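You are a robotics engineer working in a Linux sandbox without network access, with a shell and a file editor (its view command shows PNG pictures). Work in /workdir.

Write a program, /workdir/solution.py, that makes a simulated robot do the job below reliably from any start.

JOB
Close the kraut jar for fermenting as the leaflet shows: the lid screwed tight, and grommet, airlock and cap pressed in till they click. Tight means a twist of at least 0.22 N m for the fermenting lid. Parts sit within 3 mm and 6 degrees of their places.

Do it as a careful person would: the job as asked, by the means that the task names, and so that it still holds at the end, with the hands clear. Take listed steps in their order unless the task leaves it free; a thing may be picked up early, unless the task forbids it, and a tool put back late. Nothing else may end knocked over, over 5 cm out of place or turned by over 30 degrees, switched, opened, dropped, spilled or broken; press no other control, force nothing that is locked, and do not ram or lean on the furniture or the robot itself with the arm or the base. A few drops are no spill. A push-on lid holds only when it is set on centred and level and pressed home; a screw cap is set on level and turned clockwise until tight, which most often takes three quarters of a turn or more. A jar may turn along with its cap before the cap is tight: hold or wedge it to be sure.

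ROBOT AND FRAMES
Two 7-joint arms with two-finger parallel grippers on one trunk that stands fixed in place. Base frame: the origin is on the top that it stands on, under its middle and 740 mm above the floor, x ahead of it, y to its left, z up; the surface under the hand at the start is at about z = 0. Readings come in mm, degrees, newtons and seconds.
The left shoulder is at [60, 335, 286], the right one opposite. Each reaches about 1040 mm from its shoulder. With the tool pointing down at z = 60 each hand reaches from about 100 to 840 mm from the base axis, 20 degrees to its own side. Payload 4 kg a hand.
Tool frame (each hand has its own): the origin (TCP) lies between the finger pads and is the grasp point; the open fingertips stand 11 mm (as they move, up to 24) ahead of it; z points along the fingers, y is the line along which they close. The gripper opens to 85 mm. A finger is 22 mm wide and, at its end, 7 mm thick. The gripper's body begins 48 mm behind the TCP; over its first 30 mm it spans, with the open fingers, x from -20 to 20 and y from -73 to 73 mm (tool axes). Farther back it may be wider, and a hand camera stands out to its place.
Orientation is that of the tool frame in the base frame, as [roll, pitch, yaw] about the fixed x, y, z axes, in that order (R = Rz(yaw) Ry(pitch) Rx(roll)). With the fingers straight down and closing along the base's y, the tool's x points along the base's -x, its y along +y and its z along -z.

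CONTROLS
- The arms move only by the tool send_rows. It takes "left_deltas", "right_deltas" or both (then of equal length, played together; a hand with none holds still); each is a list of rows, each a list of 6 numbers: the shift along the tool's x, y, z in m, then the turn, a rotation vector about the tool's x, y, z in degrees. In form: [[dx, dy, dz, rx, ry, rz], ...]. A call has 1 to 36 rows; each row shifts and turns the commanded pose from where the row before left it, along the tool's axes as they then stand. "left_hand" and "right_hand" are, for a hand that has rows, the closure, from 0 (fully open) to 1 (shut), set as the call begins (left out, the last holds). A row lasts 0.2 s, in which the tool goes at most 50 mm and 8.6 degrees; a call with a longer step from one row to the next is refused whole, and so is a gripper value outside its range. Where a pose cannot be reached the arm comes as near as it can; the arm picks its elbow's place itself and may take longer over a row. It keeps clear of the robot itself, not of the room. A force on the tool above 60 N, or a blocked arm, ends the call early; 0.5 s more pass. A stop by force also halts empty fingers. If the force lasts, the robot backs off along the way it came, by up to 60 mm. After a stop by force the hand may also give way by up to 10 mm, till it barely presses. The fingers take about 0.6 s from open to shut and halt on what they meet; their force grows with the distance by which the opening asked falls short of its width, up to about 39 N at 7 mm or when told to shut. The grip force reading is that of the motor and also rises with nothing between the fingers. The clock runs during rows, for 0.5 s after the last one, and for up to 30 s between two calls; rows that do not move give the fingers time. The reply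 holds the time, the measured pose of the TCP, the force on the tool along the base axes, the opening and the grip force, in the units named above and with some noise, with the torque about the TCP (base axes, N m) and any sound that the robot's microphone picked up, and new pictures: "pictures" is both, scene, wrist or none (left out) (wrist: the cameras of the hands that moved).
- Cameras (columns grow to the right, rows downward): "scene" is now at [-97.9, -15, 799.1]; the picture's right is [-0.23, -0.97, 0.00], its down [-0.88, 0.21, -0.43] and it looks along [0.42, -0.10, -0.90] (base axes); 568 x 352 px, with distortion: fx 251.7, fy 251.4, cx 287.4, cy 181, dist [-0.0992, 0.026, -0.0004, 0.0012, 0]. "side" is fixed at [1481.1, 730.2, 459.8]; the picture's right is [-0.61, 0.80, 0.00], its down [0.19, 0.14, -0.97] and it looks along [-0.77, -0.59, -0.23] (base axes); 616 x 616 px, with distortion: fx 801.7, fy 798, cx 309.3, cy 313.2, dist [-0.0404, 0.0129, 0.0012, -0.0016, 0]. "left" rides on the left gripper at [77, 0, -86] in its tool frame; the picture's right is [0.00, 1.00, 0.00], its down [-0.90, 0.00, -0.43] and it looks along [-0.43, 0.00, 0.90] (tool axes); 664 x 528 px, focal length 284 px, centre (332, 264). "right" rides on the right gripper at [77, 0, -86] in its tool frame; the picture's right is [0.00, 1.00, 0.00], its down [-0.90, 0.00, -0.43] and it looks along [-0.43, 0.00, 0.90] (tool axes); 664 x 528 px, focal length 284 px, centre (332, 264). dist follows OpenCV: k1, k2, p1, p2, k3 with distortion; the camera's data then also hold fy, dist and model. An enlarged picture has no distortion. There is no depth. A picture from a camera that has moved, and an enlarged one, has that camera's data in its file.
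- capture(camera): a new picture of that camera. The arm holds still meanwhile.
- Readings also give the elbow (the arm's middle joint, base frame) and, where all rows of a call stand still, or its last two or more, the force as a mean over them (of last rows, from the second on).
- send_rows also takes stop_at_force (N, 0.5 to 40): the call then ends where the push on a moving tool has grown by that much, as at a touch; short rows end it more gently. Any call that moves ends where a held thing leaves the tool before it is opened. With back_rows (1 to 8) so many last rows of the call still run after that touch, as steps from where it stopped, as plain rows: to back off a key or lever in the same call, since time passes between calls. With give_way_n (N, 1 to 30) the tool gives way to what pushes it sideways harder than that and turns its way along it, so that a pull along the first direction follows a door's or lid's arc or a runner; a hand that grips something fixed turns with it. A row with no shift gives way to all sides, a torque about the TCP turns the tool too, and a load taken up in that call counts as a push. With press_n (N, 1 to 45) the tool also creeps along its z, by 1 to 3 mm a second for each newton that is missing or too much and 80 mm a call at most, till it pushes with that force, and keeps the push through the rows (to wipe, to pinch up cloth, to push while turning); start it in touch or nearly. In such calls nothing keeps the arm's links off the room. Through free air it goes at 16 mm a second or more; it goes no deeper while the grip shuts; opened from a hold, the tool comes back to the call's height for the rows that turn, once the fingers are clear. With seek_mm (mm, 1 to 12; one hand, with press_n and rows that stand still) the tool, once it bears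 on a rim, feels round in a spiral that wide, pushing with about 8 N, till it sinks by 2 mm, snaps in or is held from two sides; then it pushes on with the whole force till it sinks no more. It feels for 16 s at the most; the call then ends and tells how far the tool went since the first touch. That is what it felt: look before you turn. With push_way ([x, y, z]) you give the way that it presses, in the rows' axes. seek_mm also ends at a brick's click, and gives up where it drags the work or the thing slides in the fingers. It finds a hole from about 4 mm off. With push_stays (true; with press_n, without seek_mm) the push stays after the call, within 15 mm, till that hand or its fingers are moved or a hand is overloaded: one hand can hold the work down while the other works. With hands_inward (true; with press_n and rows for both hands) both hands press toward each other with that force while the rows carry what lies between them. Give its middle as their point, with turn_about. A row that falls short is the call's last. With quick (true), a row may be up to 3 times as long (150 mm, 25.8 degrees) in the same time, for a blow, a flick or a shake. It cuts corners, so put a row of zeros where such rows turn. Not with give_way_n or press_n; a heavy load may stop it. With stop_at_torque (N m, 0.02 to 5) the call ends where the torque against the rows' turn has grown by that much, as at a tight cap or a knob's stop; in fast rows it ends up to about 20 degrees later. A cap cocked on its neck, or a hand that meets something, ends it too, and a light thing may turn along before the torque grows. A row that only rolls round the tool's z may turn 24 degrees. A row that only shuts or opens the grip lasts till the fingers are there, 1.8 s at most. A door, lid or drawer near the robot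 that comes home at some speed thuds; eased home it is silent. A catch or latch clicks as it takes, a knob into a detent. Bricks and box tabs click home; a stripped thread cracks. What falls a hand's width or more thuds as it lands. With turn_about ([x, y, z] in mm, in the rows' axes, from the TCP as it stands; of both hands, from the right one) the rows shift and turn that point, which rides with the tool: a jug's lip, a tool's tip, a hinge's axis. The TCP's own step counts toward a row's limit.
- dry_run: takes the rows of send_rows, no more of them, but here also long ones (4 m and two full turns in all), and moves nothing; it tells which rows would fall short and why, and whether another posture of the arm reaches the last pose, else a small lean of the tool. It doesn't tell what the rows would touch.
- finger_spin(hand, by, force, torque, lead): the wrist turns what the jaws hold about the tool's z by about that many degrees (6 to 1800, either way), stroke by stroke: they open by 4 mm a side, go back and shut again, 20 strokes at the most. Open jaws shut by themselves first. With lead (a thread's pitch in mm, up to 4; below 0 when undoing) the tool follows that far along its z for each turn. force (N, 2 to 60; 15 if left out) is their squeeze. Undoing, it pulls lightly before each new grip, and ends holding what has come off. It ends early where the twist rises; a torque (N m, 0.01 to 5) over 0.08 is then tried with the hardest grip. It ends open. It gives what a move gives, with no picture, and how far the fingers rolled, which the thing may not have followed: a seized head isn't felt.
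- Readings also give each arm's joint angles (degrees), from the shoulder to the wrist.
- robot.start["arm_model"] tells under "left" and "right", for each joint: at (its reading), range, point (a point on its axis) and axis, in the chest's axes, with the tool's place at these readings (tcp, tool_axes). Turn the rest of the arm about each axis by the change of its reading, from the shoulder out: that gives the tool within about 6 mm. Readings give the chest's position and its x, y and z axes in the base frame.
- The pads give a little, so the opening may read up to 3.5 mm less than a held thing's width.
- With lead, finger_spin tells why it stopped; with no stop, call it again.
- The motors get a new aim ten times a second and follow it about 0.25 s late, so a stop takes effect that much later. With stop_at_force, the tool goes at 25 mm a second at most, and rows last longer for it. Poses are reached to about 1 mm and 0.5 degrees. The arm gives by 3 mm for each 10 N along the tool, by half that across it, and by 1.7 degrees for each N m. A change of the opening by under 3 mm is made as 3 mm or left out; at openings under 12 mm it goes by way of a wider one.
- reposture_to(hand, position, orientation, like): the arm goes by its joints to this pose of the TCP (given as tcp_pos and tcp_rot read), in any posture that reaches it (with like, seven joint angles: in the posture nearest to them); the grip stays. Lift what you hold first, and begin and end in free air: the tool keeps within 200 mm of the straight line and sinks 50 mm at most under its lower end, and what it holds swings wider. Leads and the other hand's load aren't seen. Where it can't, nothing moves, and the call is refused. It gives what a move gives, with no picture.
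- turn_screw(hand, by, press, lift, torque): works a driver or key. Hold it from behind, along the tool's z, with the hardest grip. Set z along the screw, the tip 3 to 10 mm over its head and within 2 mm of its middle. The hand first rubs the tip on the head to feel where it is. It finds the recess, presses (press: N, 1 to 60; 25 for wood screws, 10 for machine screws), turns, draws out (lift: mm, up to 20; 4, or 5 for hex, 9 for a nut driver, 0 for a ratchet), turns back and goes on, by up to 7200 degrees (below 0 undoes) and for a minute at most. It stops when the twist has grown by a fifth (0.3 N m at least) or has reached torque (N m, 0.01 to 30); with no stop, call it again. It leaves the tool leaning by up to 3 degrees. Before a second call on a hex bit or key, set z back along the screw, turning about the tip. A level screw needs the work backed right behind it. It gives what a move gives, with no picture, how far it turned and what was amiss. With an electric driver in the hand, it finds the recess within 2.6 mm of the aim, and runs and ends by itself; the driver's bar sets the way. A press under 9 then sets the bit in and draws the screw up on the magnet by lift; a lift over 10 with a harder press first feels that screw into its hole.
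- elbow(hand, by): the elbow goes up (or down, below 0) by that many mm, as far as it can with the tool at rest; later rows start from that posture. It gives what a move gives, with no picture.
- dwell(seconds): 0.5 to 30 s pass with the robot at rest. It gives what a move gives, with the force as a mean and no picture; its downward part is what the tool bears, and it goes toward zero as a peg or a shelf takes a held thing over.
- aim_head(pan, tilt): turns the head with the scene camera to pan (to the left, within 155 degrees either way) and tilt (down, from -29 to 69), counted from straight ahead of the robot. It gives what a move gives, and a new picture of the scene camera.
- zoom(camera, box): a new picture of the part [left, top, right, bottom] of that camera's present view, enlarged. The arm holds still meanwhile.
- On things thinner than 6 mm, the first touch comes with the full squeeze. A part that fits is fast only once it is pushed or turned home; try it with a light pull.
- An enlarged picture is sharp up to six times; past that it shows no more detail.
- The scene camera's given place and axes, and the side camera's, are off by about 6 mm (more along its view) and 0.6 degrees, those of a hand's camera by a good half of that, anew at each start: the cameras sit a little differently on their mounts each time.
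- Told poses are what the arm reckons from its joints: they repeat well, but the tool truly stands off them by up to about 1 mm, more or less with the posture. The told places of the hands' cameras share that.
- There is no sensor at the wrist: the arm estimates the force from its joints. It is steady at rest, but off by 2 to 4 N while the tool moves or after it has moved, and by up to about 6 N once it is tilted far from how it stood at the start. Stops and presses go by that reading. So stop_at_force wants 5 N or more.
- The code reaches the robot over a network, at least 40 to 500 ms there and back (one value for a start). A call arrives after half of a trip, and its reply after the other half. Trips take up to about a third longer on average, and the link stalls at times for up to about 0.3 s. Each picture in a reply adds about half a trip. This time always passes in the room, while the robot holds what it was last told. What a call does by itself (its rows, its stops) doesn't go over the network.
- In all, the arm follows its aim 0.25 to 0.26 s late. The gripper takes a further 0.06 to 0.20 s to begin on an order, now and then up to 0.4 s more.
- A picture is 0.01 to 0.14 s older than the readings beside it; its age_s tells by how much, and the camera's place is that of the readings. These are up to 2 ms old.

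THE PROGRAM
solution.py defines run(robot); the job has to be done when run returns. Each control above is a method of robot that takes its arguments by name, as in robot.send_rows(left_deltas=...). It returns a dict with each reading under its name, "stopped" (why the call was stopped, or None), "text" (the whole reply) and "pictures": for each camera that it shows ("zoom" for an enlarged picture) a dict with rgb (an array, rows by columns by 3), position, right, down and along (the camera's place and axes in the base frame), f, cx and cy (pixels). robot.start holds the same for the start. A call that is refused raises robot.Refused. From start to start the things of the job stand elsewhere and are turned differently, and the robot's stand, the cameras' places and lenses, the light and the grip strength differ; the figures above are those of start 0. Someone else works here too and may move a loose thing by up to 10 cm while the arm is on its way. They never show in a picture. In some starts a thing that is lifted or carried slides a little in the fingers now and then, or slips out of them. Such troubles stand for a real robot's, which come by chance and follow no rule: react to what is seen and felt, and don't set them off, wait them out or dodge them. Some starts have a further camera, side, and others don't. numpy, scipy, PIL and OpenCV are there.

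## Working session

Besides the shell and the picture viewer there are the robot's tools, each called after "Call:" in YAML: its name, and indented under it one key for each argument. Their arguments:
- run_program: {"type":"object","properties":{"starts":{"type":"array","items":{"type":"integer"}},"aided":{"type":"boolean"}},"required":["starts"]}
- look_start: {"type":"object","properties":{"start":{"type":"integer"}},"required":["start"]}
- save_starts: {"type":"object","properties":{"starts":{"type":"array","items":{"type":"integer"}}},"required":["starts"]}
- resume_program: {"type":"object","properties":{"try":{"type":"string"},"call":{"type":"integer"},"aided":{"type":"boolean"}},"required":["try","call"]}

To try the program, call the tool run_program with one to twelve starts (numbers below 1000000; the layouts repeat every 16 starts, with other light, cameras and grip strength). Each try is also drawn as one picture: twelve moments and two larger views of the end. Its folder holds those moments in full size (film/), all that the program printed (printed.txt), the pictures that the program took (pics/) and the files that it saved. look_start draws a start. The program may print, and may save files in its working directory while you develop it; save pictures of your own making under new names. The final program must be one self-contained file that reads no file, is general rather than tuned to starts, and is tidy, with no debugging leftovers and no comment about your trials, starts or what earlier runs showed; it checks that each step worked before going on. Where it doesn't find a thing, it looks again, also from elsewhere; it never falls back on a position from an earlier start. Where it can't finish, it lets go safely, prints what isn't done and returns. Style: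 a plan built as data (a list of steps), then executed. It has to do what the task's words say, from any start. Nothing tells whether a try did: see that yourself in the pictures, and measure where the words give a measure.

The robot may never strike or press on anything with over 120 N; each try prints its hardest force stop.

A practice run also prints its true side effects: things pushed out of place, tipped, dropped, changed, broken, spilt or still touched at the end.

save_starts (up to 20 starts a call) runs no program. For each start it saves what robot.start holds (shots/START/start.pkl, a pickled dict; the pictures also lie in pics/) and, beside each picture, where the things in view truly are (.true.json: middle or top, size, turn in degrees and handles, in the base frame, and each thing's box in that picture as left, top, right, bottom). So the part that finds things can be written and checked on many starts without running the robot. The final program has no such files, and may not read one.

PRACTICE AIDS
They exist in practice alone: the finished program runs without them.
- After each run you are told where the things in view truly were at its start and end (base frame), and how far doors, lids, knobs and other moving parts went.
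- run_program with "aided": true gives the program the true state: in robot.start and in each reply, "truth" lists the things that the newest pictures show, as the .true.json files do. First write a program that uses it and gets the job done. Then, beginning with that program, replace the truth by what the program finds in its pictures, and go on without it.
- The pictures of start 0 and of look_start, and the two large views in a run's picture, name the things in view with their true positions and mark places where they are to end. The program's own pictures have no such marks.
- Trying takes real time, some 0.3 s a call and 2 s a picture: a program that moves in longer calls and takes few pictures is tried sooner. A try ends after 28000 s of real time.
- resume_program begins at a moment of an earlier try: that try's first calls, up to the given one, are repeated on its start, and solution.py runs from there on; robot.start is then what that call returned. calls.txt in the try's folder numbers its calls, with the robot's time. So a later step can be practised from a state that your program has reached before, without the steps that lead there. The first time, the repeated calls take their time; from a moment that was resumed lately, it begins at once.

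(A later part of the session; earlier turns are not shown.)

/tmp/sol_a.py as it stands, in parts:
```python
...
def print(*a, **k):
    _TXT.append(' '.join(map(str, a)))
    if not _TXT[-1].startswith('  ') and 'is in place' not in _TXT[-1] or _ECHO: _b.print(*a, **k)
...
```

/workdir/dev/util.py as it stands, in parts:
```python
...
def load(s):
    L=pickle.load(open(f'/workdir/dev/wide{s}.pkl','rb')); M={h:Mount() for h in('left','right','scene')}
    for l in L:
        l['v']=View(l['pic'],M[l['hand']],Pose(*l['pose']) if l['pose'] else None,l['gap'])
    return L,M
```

Call:
run_program:
  starts: [7,3,4,5,6,8,9,10]

```text
start 7: the program ran to its end; ended at 855 s after 336 calls; force stops 0; side effects: none; picture: runs/029_start7/film.png
truly, at the start (base frame, mm): stemmed press plate middle [478.0, 188.0, 20.0], turned 165.0 degrees; stoneware weight middle [448.0, 100.0, 13.0], turned 160.0 degrees; lip seal middle [556.0, -165.0, 6.0], turned -84.0 degrees; airlock bell middle [412.0, -116.0, 16.0], turned -3.0 degrees; fermenting lid middle [698.0, -13.0, 19.0], turned 40.0 degrees; rubber grommet middle [360.0, -213.0, 10.0], turned 0.0 degrees; airlock cup middle [163.0, -17.0, 19.0], turned -70.0 degrees; airlock cap middle [353.0, 133.0, 7.0], turned -91.0 degrees; fermenting jar leaflet middle [627.0, -342.0, 133.0], turned -180.0 degrees; square kraut jar middle [438.0, -10.0, 68.0], turned 180.0 degrees; airlock block middle [278.0, -60.0, 12.0], turned 180.0 degrees
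truly, at the end (base frame, mm): stemmed press plate middle [439.0, -10.0, 105.0], turned 148.0 degrees; stoneware weight middle [440.0, -10.0, 102.0], turned 131.0 degrees; lip seal middle [438.0, -10.0, 132.0], turned -54.0 degrees; airlock bell middle [412.0, -116.0, 16.0], turned -3.0 degrees; fermenting lid middle [438.0, -10.0, 141.0], turned -133.0 degrees; rubber grommet middle [440.0, -15.0, 170.0], turned 24.0 degrees; airlock cup middle [163.0, -17.0, 19.0], turned -70.0 degrees; airlock cap middle [353.0, 133.0, 7.0], turned -91.0 degrees; square kraut jar middle [438.0, -10.0, 68.0], turned -180.0 degrees; fermenting jar leaflet middle [627.0, -342.0, 133.0], turned -180.0 degrees
grommet: the grommet left the fingers
Traceback (most recent call last):
  File "solution.py", line 1863, in run
    try: _run(rec)
         ~~~~^^^^^
  File "solution.py", line 1797, in run
    while left and job.carry_out(left[0]):
                   ~~~~~~~~~~~~~^^^^^^^^^
  File "solution.py", line 1485, in carry_out
    if self.advance(step):
       ~~~~~~~~~~~~^^^^^^
  File "solution.py", line 1497, in advance
    self.search(part, self.last_seen.get(part, room.where[JAR].p))
    ~~~~~~~~~~~^^^^^^^^^^^^^^^^^^^^^^^^^^^^^^^^^^^^^^^^^^^^^^^^^^^
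  File "solution.py", line 1372, in search
    views = [arm.look() for arm in self.tour(place + UP * 290, 3)]
             ~~~~~~~~^^
  File "solution.py", line 956, in look
    picture = self.link.call("capture", camera=self.side)["pictures"][self.side]
              ~~~~~~~~~~~~~~^^^^^^^^^^^^^^^^^^^^^^^^^^^^^
  File "solution.py", line 841, in call
    reply = getattr(self.robot, control)(**arguments)
  File "solution.py", line 1825, in f
    if len(s.log) > _CAP or (name == 'capture' and sum(l[0] == 'capture' for l in s.log) > _PICS): raise RuntimeError('dev cap')
                                                                                                   ^^^^^^^^^^^^^^^^^^^^^^^^^^^^^
RuntimeError: dev cap
calls 337 robot t 854.8 cpu 66 heard []

start 3: the program ran to its end; ended at 775 s after 338 calls; force stops 0; side effects: none; picture: runs/029_start3/film.png
truly, at the start (base frame, mm): stemmed press plate middle [224.0, 75.0, 20.0], turned -64.0 degrees; stoneware weight middle [133.0, -157.0, 13.0], turned -95.0 degrees; lip seal middle [411.0, 117.0, 6.0], turned -28.0 degrees; airlock bell middle [239.0, -255.0, 16.0], turned -85.0 degrees; fermenting lid middle [192.0, 248.0, 19.0], turned -20.0 degrees; rubber grommet middle [239.0, -115.0, 10.0], turned -17.0 degrees; airlock cup middle [492.0, -292.0, 19.0], turned 146.0 degrees; airlock cap middle [687.0, -162.0, 7.0], turned -137.0 degrees; fermenting jar leaflet middle [432.0, 339.0, 133.0], turned -46.0 degrees; square kraut jar middle [334.0, -37.0, 68.0], turned -45.0 degrees; airlock block middle [482.0, -115.0, 12.0], turned -45.0 degrees
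truly, at the end (base frame, mm): stemmed press plate middle [334.0, -38.0, 105.0], turned -93.0 degrees; stoneware weight middle [334.0, -37.0, 102.0], turned -81.0 degrees; lip seal middle [334.0, -37.0, 132.0], turned -73.0 degrees; airlock bell middle [335.0, -38.0, 201.0], turned -90.0 degrees; fermenting lid middle [334.0, -37.0, 141.0], turned 110.0 degrees; rubber grommet middle [334.0, -37.0, 160.0], turned -4.0 degrees; airlock cup middle [334.0, -37.0, 185.0], turned -69.0 degrees; airlock cap middle [334.0, -37.0, 217.0], turned -107.0 degrees; fermenting jar leaflet middle [432.0, 339.0, 133.0], turned -46.0 degrees; square kraut jar middle [334.0, -37.0, 68.0], turned -44.0 degrees
the jar is closed
calls 339 robot t 774.8 cpu 55 heard [(217, 'snap'), (264, 'snap'), (329, 'snap')]

start 4: the program ran to its end; ended at 596 s after 375 calls; force stops 0; side effects: kraut lock is still touched; picture: runs/029_start4/film.png
truly, at the start (base frame, mm): stemmed press plate middle [537.0, 110.0, 20.0], turned -8.0 degrees; stoneware weight middle [622.0, 31.0, 13.0], turned 27.0 degrees; lip seal middle [630.0, -179.0, 6.0], turned -48.0 degrees; airlock bell middle [426.0, 138.0, 16.0], turned 64.0 degrees; fermenting lid middle [802.0, -106.0, 19.0], turned 118.0 degrees; rubber grommet middle [320.0, -18.0, 10.0], turned 119.0 degrees; airlock cup middle [384.0, -180.0, 19.0], turned -20.0 degrees; airlock cap middle [151.0, -4.0, 7.0], turned 41.0 degrees; fermenting jar leaflet middle [660.0, -374.0, 133.0], turned -179.0 degrees; square kraut jar middle [438.0, -60.0, 68.0], turned 180.0 degrees; airlock block middle [278.0, -110.0, 12.0], turned 180.0 degrees
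truly, at the end (base frame, mm): stemmed press plate middle [438.0, -65.0, 105.0], turned -20.0 degrees; stoneware weight middle [439.0, -66.0, 102.0], turned 9.0 degrees; lip seal middle [439.0, -59.0, 132.0], turned -19.0 degrees; airlock bell middle [426.0, 138.0, 16.0], turned 64.0 degrees; fermenting lid middle [438.0, -60.0, 141.0], turned -52.0 degrees; rubber grommet middle [438.0, -60.0, 160.0], turned 104.0 degrees; airlock cup middle [287.0, -290.0, 389.0], turned 148.0 degrees; airlock cap middle [151.0, -4.0, 7.0], turned 41.0 degrees; airlock block middle [278.0, -110.0, 12.0], turned 180.0 degrees; square kraut jar middle [438.0, -60.0, 68.0], turned -178.0 degrees
plate: the fingers shut to 0 mm and not on the plate
plate: it is no longer where it was
cup: the right arm has no clear way
cup: the right arm has no clear way
cup: the right arm has no clear way
cup: the right arm has no clear way
cup: the right arm has no clear way
cup: the right arm has no clear way
cup: the right arm has no clear way
cup: the right arm has no clear way
cup: the right arm has no clear way
cup: the right arm has no clear way
cup: the right arm has no clear way
cup: the right arm has no clear way
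cup: the right arm has no clear way
cup: the right arm has no clear way
cup: the right arm has no clear way
cup: the right arm has no clear way
cup: the right arm has no clear way
cup: the right arm has no clear way
cup: the right arm has no clear way
cup: the right arm has no clear way
cup: the right arm has no clear way
cup: the right arm has no clear way
cup: the right arm has no clear way
cup: the right arm has no clear way
cup: the right arm has no clear way
cup: the right arm has no clear way
cup: the right arm has no clear way
cup: the right arm has no clear way
cup: the right arm has no clear way
there is no place for the cup
not done: cup, bell, cap
calls 376 robot t 595.8 cpu 66 heard [(237, 'snap')]

start 5: the program ran to its end; ended at 15 s after 3 calls; force stops 0; side effects: none; picture: runs/029_start5/film.png
truly, at the start (base frame, mm): stemmed press plate middle [316.0, 97.0, 20.0], turned -103.0 degrees; stoneware weight middle [493.0, 101.0, 13.0], turned 75.0 degrees; lip seal middle [599.0, 67.0, 6.0], turned -40.0 degrees; airlock bell middle [412.0, 110.0, 16.0], turned 94.0 degrees; fermenting lid middle [450.0, -139.0, 19.0], turned 45.0 degrees; rubber grommet middle [180.0, -247.0, 10.0], turned -168.0 degrees; airlock cup middle [194.0, -179.0, 19.0], turned 163.0 degrees; airlock cap middle [151.0, -39.0, 7.0], turned -82.0 degrees; fermenting jar leaflet middle [641.0, -329.0, 133.0], turned 180.0 degrees; square kraut jar middle [438.0, -10.0, 68.0], turned 180.0 degrees; airlock block middle [263.0, -88.0, 12.0], turned 162.0 degrees
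truly, at the end (base frame, mm): stemmed press plate middle [316.0, 97.0, 20.0], turned -103.0 degrees; stoneware weight middle [493.0, 101.0, 13.0], turned 75.0 degrees; lip seal middle [599.0, 67.0, 6.0], turned -40.0 degrees; airlock bell middle [412.0, 110.0, 16.0], turned 94.0 degrees; fermenting lid middle [450.0, -139.0, 19.0], turned 45.0 degrees; rubber grommet middle [180.0, -247.0, 10.0], turned -168.0 degrees; airlock cup middle [194.0, -179.0, 19.0], turned 163.0 degrees; airlock cap middle [151.0, -39.0, 7.0], turned -82.0 degrees; fermenting jar leaflet middle [641.0, -329.0, 133.0], turned 180.0 degrees; square kraut jar middle [438.0, -10.0, 68.0], turned 180.0 degrees; airlock block middle [263.0, -88.0, 12.0], turned 162.0 degrees
the right arm was stopped (right hand): the arm was blocked (upper arm on something outside); the commanded pose is now the measured one
the right arm was stopped (right hand): the arm was blocked (upper arm on something outside); the commanded pose is now the measured one
not done: plate, weight, plate, seal, lid, grommet, cup, bell, cap
calls 4 robot t 14.9 cpu 0 heard []

start 6: the program ran to its end; ended at 816 s after 348 calls; force stops 0; side effects: kraut lock is still touched; picture: runs/029_start6/film.png
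truly, at the start (base frame, mm): stemmed press plate middle [438.0, -156.0, 20.0], turned -120.0 degrees; stoneware weight middle [564.0, 8.0, 13.0], turned 100.0 degrees; lip seal middle [428.0, 220.0, 6.0], turned -47.0 degrees; airlock bell middle [119.0, 7.0, 16.0], turned 105.0 degrees; fermenting lid middle [799.0, -47.0, 19.0], turned 119.0 degrees; rubber grommet middle [128.0, 123.0, 10.0], turned 111.0 degrees; airlock cup middle [203.0, -110.0, 19.0], turned -168.0 degrees; airlock cap middle [199.0, 14.0, 7.0], turned 103.0 degrees; square kraut jar middle [438.0, -10.0, 68.0], turned 180.0 degrees; airlock block middle [278.0, -60.0, 12.0], turned 180.0 degrees; fermenting jar leaflet middle [731.0, -267.0, 133.0], turned 170.0 degrees
truly, at the end (base frame, mm): stemmed press plate middle [440.0, -11.0, 105.0], turned -117.0 degrees; stoneware weight middle [441.0, -10.0, 102.0], turned 78.0 degrees; lip seal middle [438.0, -10.0, 132.0], turned -77.0 degrees; airlock bell middle [119.0, 7.0, 16.0], turned 105.0 degrees; fermenting lid middle [438.0, -10.0, 141.0], turned -107.0 degrees; rubber grommet middle [438.0, -10.0, 160.0], turned 64.0 degrees; airlock cup middle [297.0, 290.0, 381.0], turned 171.0 degrees; airlock cap middle [199.0, 14.0, 7.0], turned 103.0 degrees
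lid: the lid left the fingers
lid: the lid left the fingers
grommet: the grommet left the fingers
cup: the left arm has no clear way
cup: it stands on a rim
cup: it stands on a rim
cup: there is no place for the cup
cup: there is no place for the cup
cup: there is no place for the cup
cup: there is no place for the cup
cup: there is no place for the cup
cup: there is no place for the cup
cup: there is no place for the cup
cup: there is no place for the cup
cup: there is no place for the cup
cup: there is no place for the cup
cup: there is no place for the cup
cup: there is no place for the cup
cup: there is no place for the cup
cup: there is no place for the cup
cup: there is no place for the cup
cup: there is no place for the cup
cup: there is no place for the cup
cup: there is no place for the cup
cup: there is no place for the cup
cup: there is no place for the cup
cup: there is no place for the cup
cup: there is no place for the cup
cup: there is no place for the cup
cup: there is no place for the cup
cup: there is no place for the cup
cup: there is no place for the cup
there is no place for the cup
not done: cup, bell, cap
calls 349 robot t 815.8 cpu 83 heard [(165, 'thud'), (272, 'snap')]

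start 8: the program ran to its end; ended at 730 s after 352 calls; force stops 0; side effects: none; picture: runs/029_start8/film.png
truly, at the start (base frame, mm): stemmed press plate middle [463.0, 46.0, 20.0], turned -153.0 degrees; stoneware weight middle [512.0, -49.0, 13.0], turned 139.0 degrees; lip seal middle [656.0, 103.0, 6.0], turned -82.0 degrees; airlock bell middle [483.0, -127.0, 16.0], turned -52.0 degrees; fermenting lid middle [738.0, -147.0, 19.0], turned 36.0 degrees; rubber grommet middle [227.0, 30.0, 10.0], turned -104.0 degrees; airlock cup middle [400.0, 151.0, 19.0], turned -99.0 degrees; airlock cap middle [125.0, -40.0, 7.0], turned 16.0 degrees; square kraut jar middle [388.0, -60.0, 68.0], turned 180.0 degrees; airlock block middle [228.0, -110.0, 12.0], turned 180.0 degrees; fermenting jar leaflet middle [630.0, -360.0, 133.0], turned 179.0 degrees
truly, at the end (base frame, mm): stemmed press plate middle [388.0, -60.0, 105.0], turned 146.0 degrees; stoneware weight middle [388.0, -59.0, 102.0], turned 149.0 degrees; lip seal middle [388.0, -60.0, 132.0], turned -99.0 degrees; airlock bell middle [388.0, -62.0, 201.0], turned -64.0 degrees; fermenting lid middle [388.0, -60.0, 141.0], turned -142.0 degrees; rubber grommet middle [388.0, -60.0, 160.0], turned -135.0 degrees; airlock cup middle [388.0, -60.0, 185.0], turned -172.0 degrees; airlock cap middle [388.0, -60.0, 217.0], turned 46.0 degrees; square kraut jar middle [388.0, -60.0, 68.0], turned 180.0 degrees; airlock block middle [228.0, -110.0, 12.0], turned 180.0 degrees
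grommet: the grommet left the fingers
the jar is closed
calls 353 robot t 729.5 cpu 51 heard [(232, 'snap'), (278, 'snap'), (343, 'snap')]

start 9: the program ran to its end; ended at 976 s after 340 calls; force stops 0; side effects: none; picture: runs/029_start9/film.png
truly, at the start (base frame, mm): stemmed press plate middle [632.0, 79.0, 20.0], turned 158.0 degrees; stoneware weight middle [712.0, -92.0, 13.0], turned -164.0 degrees; lip seal middle [604.0, -54.0, 6.0], turned -88.0 degrees; airlock bell middle [238.0, -182.0, 16.0], turned 145.0 degrees; fermenting lid middle [840.0, -4.0, 19.0], turned -99.0 degrees; rubber grommet middle [519.0, -78.0, 10.0], turned 151.0 degrees; airlock cup middle [221.0, 39.0, 19.0], turned 109.0 degrees; airlock cap middle [219.0, -250.0, 7.0], turned -19.0 degrees; square kraut jar middle [438.0, -10.0, 68.0], turned 180.0 degrees; fermenting jar leaflet middle [636.0, -306.0, 133.0], turned 175.0 degrees; airlock block middle [278.0, -60.0, 12.0], turned 180.0 degrees
truly, at the end (base frame, mm): stemmed press plate middle [439.0, -11.0, 105.0], turned 143.0 degrees; stoneware weight middle [439.0, -12.0, 102.0], turned -133.0 degrees; lip seal middle [437.0, -11.0, 132.0], turned -70.0 degrees; airlock bell middle [238.0, -182.0, 16.0], turned 145.0 degrees; fermenting lid middle [438.0, -10.0, 141.0], turned 105.0 degrees; rubber grommet middle [438.0, -10.0, 160.0], turned 105.0 degrees; airlock cup middle [438.0, -10.0, 186.0], turned 166.0 degrees; airlock cap middle [219.0, -250.0, 7.0], turned -19.0 degrees
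grommet: the grommet left the fingers
grommet: the grommet left the fingers
grommet: the grommet left the fingers
cup: the right hand does not get over the jar
cup: the right hand does not get over the jar
cup: the right hand does not get over the jar
cup: the right hand does not get over the jar
cup: the right hand does not get over the jar
cup: the right hand does not get over the jar
cup: the right hand does not get over the jar
cup: the right hand does not get over the jar
cup: the right hand does not get over the jar
cup: the right hand does not get over the jar
cup: the right hand does not get over the jar
cup: the right hand does not get over the jar
cup: the right hand does not get over the jar
cup: the right hand does not get over the jar
cup: the right hand does not get over the jar
cup: the right hand does not get over the jar
cup: the right hand does not get over the jar
cup: the right hand does not get over the jar
cup: the right hand does not get over the jar
cup: the right hand does not get over the jar
cup: the right hand does not get over the jar
cup: the right hand does not get over the jar
cup: the right hand does not get over the jar
cup: the right hand does not get over the jar
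cup: the right hand does not get over the jar
cup: the right hand does not get over the jar
cup: the right hand does not get over the jar
cup: the right hand does not get over the jar
not done: cup, bell, cap
calls 341 robot t 976.1 cpu 283 heard [(279, 'snap')]

start 10: the program ran to its end; ended at 704 s after 365 calls; force stops 0; side effects: none; picture: runs/029_start10/film.png
truly, at the start (base frame, mm): stemmed press plate middle [719.0, 41.0, 20.0], turned 102.0 degrees; stoneware weight middle [455.0, 199.0, 13.0], turned -84.0 degrees; lip seal middle [383.0, -188.0, 6.0], turned 109.0 degrees; airlock bell middle [175.0, -31.0, 16.0], turned 90.0 degrees; fermenting lid middle [607.0, -126.0, 19.0], turned -14.0 degrees; rubber grommet middle [272.0, 116.0, 10.0], turned -62.0 degrees; airlock cup middle [362.0, 154.0, 19.0], turned -38.0 degrees; airlock cap middle [190.0, -145.0, 7.0], turned -159.0 degrees; square kraut jar middle [438.0, -10.0, 68.0], turned 180.0 degrees; airlock block middle [278.0, -60.0, 12.0], turned 180.0 degrees
truly, at the end (base frame, mm): stemmed press plate middle [437.0, -11.0, 105.0], turned 89.0 degrees; stoneware weight middle [437.0, -10.0, 102.0], turned -27.0 degrees; lip seal middle [438.0, -10.0, 132.0], turned 82.0 degrees; airlock bell middle [438.0, -11.0, 201.0], turned 120.0 degrees; fermenting lid middle [438.0, -10.0, 141.0], turned 179.0 degrees; rubber grommet middle [438.0, -10.0, 160.0], turned -15.0 degrees; airlock cup middle [438.0, -10.0, 185.0], turned 156.0 degrees; airlock cap middle [438.0, -10.0, 217.0], turned -129.0 degrees
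grommet: it stands on a rim
the jar is closed
calls 366 robot t 704.3 cpu 55 heard [(249, 'snap'), (291, 'snap'), (356, 'snap')]
```

```bash
cd /workdir; for s in 7 8 9 6 10; do echo == $s; grep -A400 "the lid is in place" runs/029_start$s/trace.txt | grep -B400 -m1 "the grommet is in place\|Traceback" | cut -c1-150 | grep -v "press \|make sure"| head -24; done
```

```text
== 7
== 8
the lid is in place
  #181 t437 plan grommet right cost 2 lean 0 open 46 [ 65.  26.  -0. 111.   0.  42.  -5.]
  #185 t443 measure right grommet 0.90 [226.6  30.2   0. ] tilt 0.0 change [-1.6 -0.4  0. ]
  #188 t450 grip grommet 22.0 22.8 [226.5  30.1  36. ] [ 0.2  0.  36. ]
     #189 send_rows [226.6, 30.1, 72.6] F [0.2, -0.6, -0.6] gap 32.9   stopped in row 2 (right hand): the held thing left the tool; the commanded pose
grommet: the grommet left the fingers
  #202 t486 plan grommet right cost 1 lean 0 open 46 [ 65.  26.  -0. 112.   0.  42.  10.]
  #205 t494 measure right grommet 0.88 [226.5  30.3   0. ] tilt 0.0 change [ 0.9 -0.1  0. ]
  #208 t500 grip grommet 23.6 13.7 [226.6  30.6  35.7] [-0.3  0.1 35.7]
  #212 t505 in hand grommet 0.89 slid [-0.2 -0.5  0.6] tipped [0.2 0.1 0. ] gap 24.3
  #214 t506 measure right lid 0.97 [387.7 -59.8 121.3] tilt 0.0 change [ 0.1  0.3 -0.6]
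  #216 t508 in hand grommet 0.90 slid [ 0.1  0.8 -0.5] tipped [-0.1  0.2 -0.1] gap 24.3
  #225 t524 inspect grommet 0.91 [387.9 -59.2 151.3] tilt 0.9 from jar [0.  0.6]
  #240 t548 inspect grommet 0.89 [388.2 -59.8 150. ] tilt 0.5 from jar [0.3 0. ]
the grommet is in place
== 9
the lid is in place
  #185 t460 plan grommet right cost 39 lean 15 open 46 [ 20.  48.  -0.  71. -12.  71. -45.]
  #189 t467 measure right grommet 0.81 [520.  -77.2   0. ] tilt 0.0 change [ 0.4 -0.1  0. ]
  #192 t474 grip grommet 23.1 0.1 [522.3 -79.3  37.7] [ 7.   0.  37.2]
grommet: the grommet left the fingers
  #206 t506 plan grommet right cost 7 lean 0 open 46 [19. 40. -0. 85. -0. 55. 71.]
  #209 t516 measure right grommet 0.78 [ 557.1 -155.8    0. ] tilt 0.0 change [ 0.3 -0.7  0. ]
  #212 t523 grip grommet 20.8 27.4 [ 557.1 -155.6   35.7] [-0.1 -0.  35.7]
     #213 send_rows [557.2, -155.5, 58.3] F [0.0, -0.5, -1.4] gap 23.1   stopped in row 1 (right hand): the held thing left the tool; the commanded po
grommet: the grommet left the fingers
  #226 t556 plan grommet right cost 5 lean 0 open 46 [19. 40. -0. 85. -0. 55. 71.]
  #229 t561 measure right grommet 0.84 [ 557.4 -155.7    0. ] tilt 0.0 change [ 0.  -0.6  0. ]
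  #232 t567 grip grommet 23.7 6.6 [ 557.6 -155.7   35.9] [ 0.1  0.  35.9]
     #233 send_rows [557.2, -156.1, 72.3] F [-0.2, -0.3, -1.4] gap 22.9   stopped in row 2 (right hand): the held thing left the tool; the commanded p
grommet: the grommet left the fingers
  #246 t600 plan grommet right cost 5 lean 0 open 46 [19. 40. -0. 85. -0. 55. 71.]
  #249 t604 measure right grommet 0.79 [ 558.  -155.3    0. ] tilt 0.0 change [-0.1 -0.5  0. ]
  #252 t611 grip grommet 23.7 6.4 [ 558.4 -155.5   36.1] [ 0.1 -0.  36.1]
  #256 t618 in hand grommet 0.86 slid [-0.6 -0.1  1.8] tipped [-0.   0.3 -0. ] gap 23.7
  #258 t620 measure right lid 0.96 [438.3 -10.  120.2] tilt 0.1 change [-0.2 -0.1 -0.8]
  #260 t621 in hand grommet 0.88 slid [ 0.1 -0.1  0.4] tipped [-0.1  0.   0. ] gap 23.7
     #262 send_rows [438.7, -9.5, 192.5] F [0.7, 2.0, 1.7] gap 27.6   stopped in row 10 (right hand): the force on the tool changed by as much as was 
  #270 t639 inspect grommet 0.88 [438.7  -9.6 150.1] tilt 1.0 from jar [-0.  -0.1]
  #287 t669 inspect grommet 0.88 [438.7  -9.7 149. ] tilt 1.2 from jar [-0.1 -0.2]
== 6
the lid is in place
  #214 t572 plan grommet right cost 3 lean 0 open 46 [ 81.  32.  -0. 100.  -0.  47.  -6.]
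  #219 t583 measure right grommet 0.88 [129.  123.2   0. ] tilt 0.0 change [-2.3  3.5  0. ]
  #222 t590 grip grommet 23.1 0.1 [128.9 123.5  36. ] [-0.1  0.  36. ]
grommet: the grommet left the fingers
  #239 t633 plan grommet right cost 15 lean 0 open 46 [ 93.  32.   0. 100.  -0.  48.  -3.]
  #242 t642 measure right grommet 0.88 [ 39.2 128.7   0. ] tilt 0.0 change [ 0.7 -1.   0. ]
  #245 t648 grip grommet 23.9 5.9 [ 39.  129.   36.2] [-0.3 -0.1 36.2]
  #249 t655 in hand grommet 0.85 slid [-0.6  0.7  1.2] tipped [-0.8  0.3 -0. ] gap 23.9
  #251 t657 measure right lid 0.95 [438.7 -10.3 121.3] tilt 0.2 change [ 0.5 -0.6  0.1]
  #253 t659 in hand grommet 0.85 slid [ 0.1 -0.  -0.2] tipped [-0.   0.3  0. ] gap 23.9
     #255 send_rows [438.9, -9.8, 187.4] F [-4.6, -3.1, -1.0] gap 28.1   stopped in row 11 (right hand): the force on the tool changed by as much as w
  #262 t676 inspect grommet 0.88 [438.9  -9.6 151.6] tilt 1.1 from jar [0.2 0.3]
  #280 t708 inspect grommet 0.89 [438.7  -9.6 150. ] tilt 0.9 from jar [0.  0.3]
the grommet is in place
== 10
the lid is in place
  #179 t411 plan grommet left cost 11 lean 0 open 46 [ 45.  17.   0. 128.   0.  35. -30.]
  #183 t419 measure left grommet 0.90 [271.  115.6   0. ] tilt 0.0 change [-0.3  0.3  0. ]
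  #186 t425 grip grommet 24.8 5.3 [271.2 115.5  36.7] [-0.   0.  36.7]
  #190 t430 in hand grommet 0.86 slid [3.8 1.  0.5] tipped [-0.7  7.3  0. ] gap 24.8
  #192 t431 measure left lid 0.94 [436.1 -10.2 120.4] tilt 0.1 change [-0.4 -0.2 -1. ]
  #194 t432 in hand grommet 0.84 slid [-0.7  0.2  0.1] tipped [ 0.1 -0.9  0. ] gap 24.8
     #196 send_rows [438.2, -10.4, 196.3] F [0.9, 0.1, 1.2] gap 27.7   stopped in row 9 (left hand): the force on the tool changed by as much as was a
grommet: it stands on a rim
  #202 t442 in hand grommet 0.79 slid [-1.3 -0.5 -0.9] tipped [ 0.5 -4.4 -0.1] gap 27.7
  #204 t444 measure left lid 0.95 [436.3 -10.1 120.1] tilt 0.1 change [ 0.2  0.1 -0.3]
  #206 t445 in hand grommet 0.80 slid [-7.   0.9 -1.3] tipped [ -1.2 -28.5   0.2] gap 27.7
  #208 t446 in hand grommet 0.90 slid [-0.5 -0.4  0. ] tipped [ 0.3 -1.1 -0.5] gap 27.7
  #211 t455 in hand grommet 0.76 slid [ 3.6 -2.9  2.9] tipped [ 4.6 20.3  0.8] gap 27.7
     #214 send_rows [248.0, 73.5, 38.0] F [0.7, 0.6, 1.0] gap 27.7   stopped in row 8 (left hand): the force on the tool changed by as much as was ask
  #216 t464 set down
  #216 t464 plan grommet right cost 2 lean 0 open 46 [ 65.  31.  -0. 102.   0.  47.  -5.]
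  #220 t475 measure right grommet 0.86 [251.4  73.3   0. ] tilt 0.0 change [ 0. -1.  0.]
  #223 t481 grip grommet 25.1 5.5 [251.3  73.4  35.9] [-0.2  0.  35.9]
  #227 t486 in hand grommet 0.87 slid [-1.   0.1  1.7] tipped [-0.   0.2 -0. ] gap 25.1
  #229 t488 measure right lid 0.97 [437.5 -10.3 120.9] tilt 0.1 change [-0.2  0.4  0.7]
  #231 t489 in hand grommet 0.88 slid [ 0.2 -0.1 -0.1] tipped [0.  0.1 0. ] gap 25.1
     #233 send_rows [438.4, -9.7, 192.7] F [1.8, -0.2, 0.6] gap 28.4   stopped in row 10 (right hand): the force on the tool changed by as much as was
  #242 t507 inspect grommet 0.81 [437.4 -10.6 150.6] tilt 1.2 from jar [-0.4  0.2]
```

```bash
cd /workdir; grep -A22 "the lid is in place" runs/029_start7/trace.txt | cut -c1-190; cat > dev/gaps.py <<'EOF'
import sys,pickle,glob,numpy as np
L=pickle.load(open(glob.glob('/workdir/runs/%s*'%sys.argv[1])[0]+'/rec.pkl','rb'))
o=[]
for i in range(int(sys.argv[2]),int(sys.argv[3])+1):
    n,k,r=L[i]
    if isinstance(r,str): continue
    h=k.get('hand') or ('left' if 'left_deltas' in k or k.get('camera')=='left' else 'right')
    if n=='zoom': continue
    o.append('%d:%s z%.0f g%.1f f%.1f%s'%(i,n[:3],r[h+'_tcp_pos'][2],r[h+'_finger_gap'],r[h+'_grip_force'],' ask%.0f'%(85-85*k[h+'_hand']) if h+'_hand' in k else ''))
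print(' | '.join(o))
EOF
python dev/gaps.py 029_start8 187 191; python dev/gaps.py 029_start8 207 220;python dev/gaps.py 029_start9 191 194; python dev/gaps.py 029_start9 211 215; python dev/gaps.py 029_start9 231 235; python dev/gaps.py 029_start10 185 200; python - <<'EOF'
import pickle
L=pickle.load(open('/workdir/runs/029_start8/rec.pkl','rb')); print(L[189][2]['text'][:900])
EOF
```

```text
the lid is in place
  #178 t419 plan grommet right cost 8 lean 0 open 46 [ 21.  19.  -0. 125.   0.  36. -36.]
  #182 t425 measure right grommet 0.94 [ 360.7 -212.3    0. ] tilt 0.0 change [ 1.6 -0.7  0. ]
  #185 t431 grip grommet 23.6 6.5 [ 360.6 -212.    36. ] [ 0.2 -0.  36. ]
     #188 reposture_to [439.7, -13.4, 240.2] F [-0.1, 0.3, -0.8] gap 22.0   stopped (right hand): the held thing left the tool; the commanded pose is now the measured
grommet: the grommet left the fingers
  #208 t494 make sure grommet [ 31.1 284.3  14. ] False
  #215 t519 make sure grommet [409.4 -63.9  10. ] False
  #228 t556 make sure grommet [378.  -27.1  14. ] False
  #241 t596 make sure grommet [418.6 -59.8  10. ] False
  #247 t608 make sure grommet [479.3 -50.2  14. ] False
  #269 t668 make sure grommet [694.4 129.3  14. ] False
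  #288 t713 make sure grommet [415.4  39.4  10. ] False
  #295 t731 make sure grommet [129.3 -10.7  14. ] False
  #311 t780 make sure grommet [494.5 -43.5  14. ] False
  #319 t796 make sure grommet [167.1 -37.9  14. ] False
187:sen z35 g46.4 f0.1 | 188:sen z36 g22.0 f22.8 ask23 | 189:sen z73 g32.9 f0.1 | 190:sen z73 g85.1 f0.1 ask85 | 191:rep z290 g85.1 f0.1
207:sen z35 g46.4 f0.1 | 208:sen z36 g23.6 f13.7 ask23 | 209:sen z121 g24.3 f6.0 | 210:rep z182 g24.3 f5.6 | 211:rep z241 g24.3 f5.3 | 213:sen z222 g24.3 f6.1 | 215:sen z217 g24.3 f5.4 | 217:sen z204 g28.3 f22.6 | 218:sen z187 g28.3 f22.9 | 219:sen z184 g38.4 f0.0 ask38 | 220:sen z241 g38.4 f0.0
191:sen z38 g46.0 f0.0 | 192:sen z38 g23.1 f0.1 ask23 | 193:sen z120 g23.1 f0.1 | 194:sen z120 g85.3 f0.1 ask85
211:sen z35 g46.3 f0.1 | 212:sen z36 g20.8 f27.4 ask23 | 213:sen z58 g23.1 f0.1 | 214:sen z58 g85.3 f0.1 ask85 | 215:rep z290 g85.3 f0.0
231:sen z36 g46.0 f0.1 | 232:sen z36 g23.7 f6.6 ask23 | 233:sen z72 g22.9 f0.0 | 234:sen z72 g85.3 f0.0 ask85 | 235:rep z290 g85.3 f0.1
185:sen z35 g46.5 f0.1 | 186:sen z37 g24.8 f5.3 ask23 | 187:sen z121 g24.8 f5.0 | 188:rep z222 g24.8 f4.4 | 189:rep z241 g24.8 f3.9 | 191:sen z223 g24.8 f4.4 | 193:sen z219 g24.8 f4.7 | 195:sen z205 g27.1 f11.8 | 196:sen z196 g27.7 f14.8 | 197:sen z196 g27.7 f14.5 | 198:sen z196 g27.7 f14.2 | 199:sen z196 g27.7 f14.2 | 200:sen z243 g27.7 f14.1
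t: 450.6
left_tcp_pos: [300.1, 289.7, 400.0]
left_tcp_rot: [-179.9, 0.1, -0.3]
left_wrist_force: [2.9, -1.6, -0.5]
left_ft_torque: [0.12, 0.41, 0.04]
left_finger_gap: 85.1
left_grip_force: 0.0
left_joint angles: [9.8, -9.6, 0.4, 98.0, 0.1, 91.8, -9.1]
left_elbow: [-7.9, 347.0, 700.9]
right_tcp_pos: [226.6, 30.1, 72.6]
right_tcp_rot: [-179.9, -0.1, 60.0]
right_wrist_force: [0.2, -0.6, -0.6]
right_ft_torque: [0.12, 0.08, -0.05]
right_finger_gap: 32.9
right_grip_force: 0.1
right_joint angles: [63.6, 31.8, -1.9, 114.4, 1.6, 33.7, -6.4]
right_elbow: [163.9, -134.0, 642.9]
right joints allow a turn about the tool's z of: [220.0, -240.0]
chest position: [0.0, 0.0, 285.8]
chest axes: [[1.0, 0.0, 0.0], [0.0, 1.0, 0.0], [0.0, 0.0, 1.0]]
head pan, tilt: [0.0, 58.0]
stopped in row 2 (right hand): the held thing left the tool; the commanded pose is now the measured one
```

```bash
cd /workdir; grep -A14 "the lid is in place" runs/015_start7/printed.txt | cut -c1-170; n=$(grep "grip grommet" runs/015_start7/printed.txt | head -1 | sed 's/ *#\([0-9]*\).*/\1/'); python dev/gaps.py 015_start7 $n $((n+22)); grep -i -h "gap" runs/009_start7/printed.txt | tail -22 | cut -c1-150
```

```text
the lid is in place
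  #160 t390 plan grommet right cost 10 lean 0 open 46 [ 21.  19.  -0. 125.  -0.  36.  99.]
  #164 t396 measure right grommet 0.91 [ 360.7 -212.9    0. ] tilt 0.0 change [ 1.3 -1.2  0. ]
  #167 t402 grip grommet 24.5 6.8 [ 360.8 -213.3   36. ] [ 0.4  0.  36. ]
  #171 t409 in hand grommet 0.56 slid [-3.9  0.2  5.1] tipped [-0.3 -1.4 -0. ] gap 24.5
  #173 t411 measure right lid 0.96 [438.2  -9.6 121.3] tilt 0.1 change [ 0.4 -0.1 -0.2]
  #175 t412 in hand grommet 0.60 slid [-6.7 -0.1 18.3] tipped [0.1 8.1 0.2] gap 24.5
     #178 send_rows press 22 [447.1, 5.5, 183.6] F [-1.2, 0.4, 0.3] gap 23.9   stopped in row 5 (right hand): the held thing left the tool; the commanded pose is now the
     #179 send_rows press 32 [447.2, 5.6, 183.3] F [-8.4, -6.5, 31.8] gap 24.5   
     #180 send_rows press 8 [447.3, 5.7, 183.4] F [-2.8, -1.2, 8.1] gap 24.5   
  #187 t433 inspect grommet 0.43 [442.4  -3.8 146.5] tilt 1.8 from jar [3.8 5.4]
grommet: it sits 7.0 mm off the middle, 2 degrees askew and -3.5 mm high
  #187 t433 plan grommet right cost 1 lean 0 open 46 [ 40.  28.  -0.  77.   0.  75. -10.]
  #190 t438 measure right grommet 0.49 [440.1   1.8 146.5] tilt 1.7 change [-2.3  5.6 -0. ]
  #190 t438 plan grommet right cost 0 lean 0 open 46 [ 41.  28.  -0.  76.   0.  75. -11.]
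move [438.  -10.7 167.3] t 73.3 [438.0, -11.1, 167.7] [179.9, 0.1, -0.1] F [-2.3, 2.0, -1.0] T [-0.19, -0.39, 0.04] gap 67.1 0.2 q [39.8, 32.6, -0.4, 
move [438.  -10.7 147.3] t 75.0 [437.4, -11.0, 161.9] [179.8, 0.1, -0.1] F [-1.6, 0.8, 1.5] T [-0.03, -0.27, 0.03] gap 67.1 0.0 q [39.8, 33.0, -0.4, 8
press 10 t 76.8 [437.6, -9.9, 157.6] [-180.0, -0.2, -0.1] F [-3.6, 0.2, 6.3] T [-0.01, -0.18, -0.05] gap 68.0 3.1 q [40.0, 33.2, -0.3, 89.7, 0.4, 57.0
press 20 t 79.0 [437.3, -9.6, 154.2] [179.7, -0.3, 0.0] F [-7.1, 0.8, 20.3] T [-0.43, -0.12, -0.15] gap 68.0 7.5 q [40.3, 33.5, -0.2, 89.9, 0.6, 56.5,
press 30 t 80.8 [437.4, -9.5, 153.7] [179.8, -0.2, 0.0] F [-8.0, -2.5, 28.9] T [-0.51, 0.11, -0.14] gap 69.1 12.1 q [40.2, 33.6, -0.3, 89.8, 0.5, 56.6
press 40 t 82.5 [437.5, -8.6, 153.4] [179.3, -0.2, 0.0] F [-12.7, -3.9, 39.6] T [-0.7, -0.03, -0.13] gap 70.0 18.9 q [40.6, 33.9, -0.1, 89.4, 0.7, 57.
dict_keys(['stopped', 'text', 't', 'left_tcp_pos', 'left_tcp_rot', 'left_wrist_force', 'left_mean force', 'left_ft_torque', 'left_finger_gap', 'left_g
move [438.  -10.7 260. ] t 83.4 [438.4, -12.1, 174.5] [-179.8, 0.2, 0.0] F [-2.0, 1.4, -1.7] T [-0.09, -0.3, -0.02] gap 65.2 0.1 q [39.4, 32.0, -0.5, 
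move [698. -13.  45.] t 89.8 [698.1, -13.0, 45.6] [-179.9, 0.1, -0.1] F [-0.3, 1.4, 0.5] T [-0.19, -0.11, 0.02] gap 65.2 0.0 q [26.5, 73.1, 1.0, 26.7,
grip 1.00 t 91.4 [698.4, -12.5, 45.7] [179.7, -0.1, 0.2] F [-2.2, -0.4, -1.9] T [0.02, -0.33, -0.08] gap 46.1 43.6 q [26.7, 73.3, 1.2, 26.2, -0.9, 80.
move [698 -13 100] t 92.4 [697.0, -13.5, 99.5] [-180.0, 0.2, 0.2] F [-1.0, 2.0, -2.7] T [-0.27, -0.16, -0.07] gap 46.1 43.3 q [26.4, 71.1, 1.1, 21.2, 
move [620 -50 200] t 94.0 [619.6, -49.4, 199.8] [-179.8, -0.1, -0.3] F [-1.0, 1.0, -1.0] T [-0.18, -0.15, -0.21] gap 46.1 43.1 q [26.6, 48.6, 0.4, 51.
rep [438. -11. 250.] like [ 40.  28.   0.  80.   0.  72. -40.] dt 2.0 t 96.0 [437.1, -11.0, 250.2] [179.8, 0.0, 0.2] F [-0.8, 0.0, -0.9] T [0.04, -0.0
move [438.  -10.7 190. ] t 97.5 [438.8, -10.3, 189.9] [-179.7, 0.2, -0.3] F [0.3, 1.2, -1.8] T [-0.25, 0.07, -0.01] gap 46.1 43.9 q [39.1, 31.1, -1.0,
move [438.  -10.7 155. ] t 99.1 [438.5, -10.2, 184.2] [-179.5, 0.1, -0.3] F [-1.6, -1.2, -1.1] T [0.04, -0.3, -0.07] gap 46.1 43.3 q [39.0, 31.4, -1.1
turn t 101.4 [438.2, -10.5, 183.8] [-179.6, -0.1, -42.1] F [-4.9, -3.2, 7.4] T [0.11, -0.18, -0.1] gap 46.1 43.4 q [46.2, 31.2, 9.6, 88.1, -5.7, 60.8,
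turn t 103.3 [438.5, -10.7, 183.3] [-179.7, 0.0, -83.9] F [-5.1, -2.4, 6.1] T [0.12, -0.33, -0.12] gap 46.1 43.5 q [52.9, 32.0, 20.2, 88.2, -11.9, 61.
turn t 105.7 [437.8, -10.4, 182.7] [-179.6, -0.2, -125.8] F [-5.3, -1.2, 5.2] T [-0.34, -0.22, -0.09] gap 46.1 43.7 q [59.7, 33.5, 31.1, 88.3, -18.1, 
turn t 107.7 [437.6, -9.7, 182.0] [-179.8, 0.0, -167.8] F [-5.0, -2.3, 4.8] T [0.08, -0.23, -0.05] gap 46.1 43.7 q [74.1, 41.6, 59.3, 88.7, -36.9, 71.Traceback (most recent call last):
  File "/workdir/dev/gaps.py", line 2, in <module>
    L=pickle.load(open(glob.glob('/workdir/runs/%s*'%sys.argv[1])[0]+'/rec.pkl','rb'))
                  ~~~~^^^^^^^^^^^^^^^^^^^^^^^^^^^^^^^^^^^^^^^^^^^^^^^^^^^^^^^^^^^^^^^
FileNotFoundError: [Errno 2] No such file or directory: '/workdir/runs/015_start7/rec.pkl'
```

```bash
cd /workdir; echo ==4; grep -A12 "the grommet is in place" runs/029_start4/trace.txt | cut -c1-170; grep "plate\|weight" runs/029_start4/trace.txt | cut -c1-150; echo ==6; grep -A24 "the grommet is in place" runs/029_start6/trace.txt | cut -c1-170; echo ==9; grep -A14 "the grommet is in place" runs/029_start9/trace.txt | cut -c1-170
```

```text
==4
the grommet is in place
  #245 t535 plan cup right cost 23 lean 0 open 56 [  24.   22.   -0.  121.    0.   37. -159.]
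  #249 t547 measure right cup 0.94 [ 408.5 -155.5   19. ] tilt 90.0 change [ 1.  -0.3  0. ]
  #252 t553 grip cup 38.3 45.8 [ 375.2 -189.1   30.5] [-47.3   0.2  11.6]
   REFUSED reposture_to it found no way there; nothing moved
   REFUSED reposture_to it found no way there; nothing moved
   REFUSED reposture_to it found no way there; nothing moved
   REFUSED reposture_to it found no way there; nothing moved
cup: the right arm has no clear way
   REFUSED reposture_to it found no way there; nothing moved
   REFUSED reposture_to it found no way there; nothing moved
   REFUSED reposture_to it found no way there; nothing moved
   REFUSED reposture_to it found no way there; nothing moved
  #41 t117 stock plate [539.6 108.6  20. ] 0
  #41 t117 stock weight [623.3  28.1  13. ] 0
  #41 t117 plan plate left cost 4 lean 0 open 30 [25. 39.  0. 84. -0. 56.  5.]
  #45 t160 measure left plate 0.90 [538.2 110.6   0. ] tilt 0.0 change [-1.9  1.9  0. ]
plate: the fingers shut to 0 mm and not on the plate
  #50 t168 plan plate left cost 2 lean 0 open 30 [25. 39.  0. 85. -0. 56.  5.]
  #53 t170 measure left plate 0.00 [538.2 110.6   0. ] tilt 0.0 change [0. 0. 0.]
plate: it is no longer where it was
  #66 t203 make sure plate [478.7  73.4  20. ] [479.3  72.9   0. ] tilt 0.0
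  #66 t203 plan plate right cost 4 lean 0 open 30 [44. 46. -0. 71. -0. 63.  1.]
  #70 t214 measure right plate 0.78 [478.1  72.5   0. ] tilt 0.0 change [-0.7 -0.4  0. ]
  #73 t220 grip plate 11.9 46.1 [478.4  72.9  43.1] [-0.6 -0.1 43.1]
  #77 t225 in hand plate 0.77 slid [ 0.3 -0.5  2.5] tipped [-0.2 -0.1  0.1] gap 11.6
  #80 t228 in hand plate 0.78 slid [0.3 0.2 0.2] tipped [ 0.   0.4 -0. ] gap 11.6
  #89 t246 inspect plate 0.79 [438.  -59.7  84.9] tilt 0.2 from jar [0.1 0.3]
the plate is in place
  #89 t246 plan weight left cost 4 lean 0 open 60 [28. 54. -0. 55. -0. 71.  2.]
  #94 t258 measure left weight 0.97 [622.6  31.1   0. ] tilt 0.0 change [-1.2  3.   0. ]
  #97 t265 grip weight 42.4 45.6 [622.6  31.1  36.7] [ 0.1  0.  36.7]
  #101 t269 in hand weight 0.97 slid [-0.7 -1.2  1.1] tipped [-0.2  0.   0. ] gap 42.4
  #103 t270 measure left plate 0.89 [438.5 -59.3  84.4] tilt 0.2 change [-0.5  0.3 -0.4]
  #105 t271 in hand weight 0.98 slid [ 0.1 -0.1  0.1] tipped [-0.   0.1  0. ] gap 42.4
  #114 t286 inspect weight 0.78 [434.9 -63.7  88.8] tilt 0.2 from jar [-4.1 -3.8]
the weight is in place
  #119 t294 inspect plate 0.84 [434.6 -63.2  84.1] tilt 0.2 from jar [-4.3 -3.4]
  #130 t311 inspect plate 0.85 [439.3 -58.6  84.2] tilt 0.1 from jar [0.3 1.3]
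the plate is in place
==6
the grommet is in place
  #280 t708 plan cup left cost 49 lean 40 open 56 [  41.   32.    0.  139. -108.   36.  -14.]
  #285 t720 measure left cup 0.70 [ 195.3 -142.5   19. ] tilt 90.0 change [-5.2  1.8  0. ]
  #288 t728 grip cup 38.7 40.6 [205.5 -94.9  31.9] [-28.9   0.1  41.3]
   REFUSED reposture_to it found no way there; nothing moved
   REFUSED reposture_to it found no way there; nothing moved
   REFUSED reposture_to it found no way there; nothing moved
   REFUSED reposture_to it found no way there; nothing moved
cup: the left arm has no clear way
  #298 t745 in hand cup 0.55 slid [-1.6  1.8  2. ] tipped [-1.4  0.   0.4] gap 38.5
  #300 t747 measure left grommet 0.00 [439.8 -11.1 150. ] tilt 0.9 change [0. 0. 0.]
  #302 t748 in hand cup 0.63 slid [4.1 0.  4. ] tipped [-0.1  4.4  0.1] gap 38.5
     #304 send_rows [426.1, -17.1, 221.2] F [0.2, 1.0, 0.3] gap 38.5   stopped in row 8 (left hand): the force on the tool changed by as much as was asked; the c
     #305 send_rows press 9 [426.2, -17.0, 221.1] F [-0.6, 1.0, 8.9] gap 38.5   
     #306 send_rows press 9 [426.4, -16.9, 221.1] F [0.0, 1.3, 8.9] gap 38.5   
     #307 send_rows press 9 [426.5, -17.0, 221.1] F [0.7, 1.9, 8.6] gap 38.5   
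cup: it stands on a rim
  #310 t761 in hand cup 0.59 slid [ 0.2 -0.1  0.5] tipped [ 0.1  0.2 -0. ] gap 38.5
  #312 t763 measure left grommet 0.00 [439.8 -11.1 150. ] tilt 0.9 change [0. 0. 0.]
  #314 t764 in hand cup 0.59 slid [ 0.3 -0.2 -0.2] tipped [ 0.2 -0.1  0.4] gap 38.5
     #316 send_rows [425.8, -17.3, 221.3] F [-1.4, 0.2, 3.3] gap 38.5   stopped in row 7 (left hand): the force on the tool changed by as much as was asked; the c
     #317 send_rows press 9 [425.9, -17.5, 221.2] F [-2.4, 1.1, 10.2] gap 38.5   
     #318 send_rows press 9 [426.2, -17.6, 221.2] F [-1.8, 0.8, 8.4] gap 38.5   
     #319 send_rows press 9 [426.1, -17.6, 221.2] F [-0.8, 0.9, 10.0] gap 38.5   
cup: it stands on a rim
==9
the grommet is in place
  #287 t669 plan cup right cost 14 lean 0 open 56 [ 65.  28.  -0. 110.   0.  42. -71.]
  #291 t678 measure right cup 0.88 [186.6  43.   19. ] tilt 90.0 change [-0.1  0.6  0. ]
  #294 t684 grip cup 38.5 39.0 [233.5  38.8  30.3] [-47.2   0.2  11.1]
  #299 t696 in hand cup 0.93 slid [-0.6 -1.3  1.6] tipped [-0.3  0.2  0.1] gap 38.5
  #301 t698 measure right grommet 0.81 [440.3 -10.2 149. ] tilt 0.9 change [ 1.7 -0.5 -0. ]
  #303 t699 in hand cup 0.95 slid [-0.1  0.4 -0.5] tipped [-0.1 -0.   0. ] gap 38.5
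cup: the right hand does not get over the jar
cup: the right hand does not get over the jar
cup: the right hand does not get over the jar
cup: the right hand does not get over the jar
cup: the right hand does not get over the jar
cup: the right hand does not get over the jar
cup: the right hand does not get over the jar
cup: the right hand does not get over the jar
```

```bash
cd /workdir; grep -A60 "#130 t311" runs/029_start4/trace.txt | grep -B100 "the grommet is in place" | cut -c1-140 | grep -v "measure\|in hand"
```

```text
  #130 t311 inspect plate 0.85 [439.3 -58.6  84.2] tilt 0.1 from jar [0.3 1.3]
the plate is in place
  #130 t311 plan seal right cost 2 lean 0 open 29 [18. 48. -0. 70. -0. 62. -3.]
  #137 t327 grip seal 10.8 46.2 [ 620.2 -144.6   27.6] [ 0.2 35.6 27.6]
     #146 send_rows [412.8, -33.5, 159.2] F [1.9, 0.0, 2.4] gap 10.8   stopped in row 8 (right hand): the force on the tool changed by as mu
  #153 t348 inspect seal 0.79 [438.  -59.4 133.3] tilt 1.0 from jar [0.1 0.6]
     #157 send_rows [439.0, -59.1, 160.4] F [0.6, 0.5, 4.0] gap 66.7   stopped in row 9 (right hand): the force on the tool changed by as mu
     #158 send_rows press 9 [438.7, -59.2, 160.0] F [0.7, 1.1, 9.4] gap 67.5   
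     #159 send_rows press 21 [437.6, -59.7, 154.7] F [2.0, 1.1, 17.5] gap 68.3   
     #160 send_rows press 33 [437.2, -60.0, 153.7] F [0.0, -0.2, 34.6] gap 69.7   
     #161 send_rows press 45 [436.8, -60.4, 152.9] F [-2.5, -1.6, 47.0] gap 71.3   
     #162 send_rows press 27.0 [437.4, -60.1, 154.1] F [1.7, -0.6, 27.0] gap 68.9   
     #163 send_rows press 6 [436.9, -59.4, 154.7] F [-0.3, 0.1, 6.5] gap 67.2   stopped in row 5 (right hand): the held thing left the tool;
  #169 t372 inspect seal 0.78 [438.5 -59.7 126.4] tilt 1.2 from jar [0.6 0.2]
the seal is in place
  #169 t372 plan lid right cost 19 lean 15 open 64 [17. 60. -0. 43.  1. 62. -2.]
  #175 t383 grip lid 45.6 45.4 [ 800.2 -106.7   46.4] [-10.5   0.1  45.2]
     #185 send_rows [437.0, -61.9, 174.4] F [-0.1, 0.7, 0.0] gap 45.6   stopped in row 11 (right hand): the force on the tool changed by as 
  #192 t406 inspect lid 0.80 [438.4 -60.6 127.6] tilt 0.1 from jar [ 0.5 -0.6]
     #196 finger_spin [438.0, -60.5, 167.5] F [1.9, 0.2, 0.3] gap 68.0  532.0 the twist at the wrist rose to the torque asked for
  #203 t474 inspect lid 0.80 [437.7 -59.8 121.6] tilt 0.2 from jar [-0.2  0.2]
the lid is in place
  #203 t474 plan grommet right cost 18 lean 0 open 46 [ 50.  27.  -0. 110.  -0.  43. -20.]
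  #210 t485 grip grommet 24.3 5.7 [319.8 -17.6  35.9] [ 0.1  0.  35.9]
     #220 send_rows [438.4, -59.7, 192.3] F [0.6, -0.3, 1.0] gap 28.4   stopped in row 10 (right hand): the force on the tool changed by as 
     #221 send_rows press 9 [438.3, -59.7, 186.8] F [-2.4, 0.1, 7.9] gap 28.4   
  #229 t510 inspect grommet 0.87 [438.4 -59.6 151.2] tilt 0.7 from jar [0.4 0.3]
     #234 send_rows press 9 [438.2, -59.6, 195.0] F [-0.4, 0.7, 8.9] gap 0.0   
     #235 send_rows press 13 [438.2, -59.7, 194.9] F [-1.2, 1.0, 14.1] gap 0.0   
     #236 send_rows press 17 [438.1, -59.8, 194.8] F [-1.1, 0.4, 17.0] gap 0.0   
     #237 send_rows press 21 [438.1, -60.0, 193.6] F [-2.0, -0.7, 22.5] gap 0.0 snap  
     #238 send_rows press 12.6 [438.2, -60.0, 193.7] F [-0.6, 1.4, 12.0] gap 0.0   
     #239 send_rows press 6 [438.4, -59.8, 193.7] F [-0.6, 1.1, 5.2] gap 0.0   
  #245 t535 inspect grommet 0.86 [438.1 -59.5 149.6] tilt 0.8 from jar [0.2 0.4]
the grommet is in place
```

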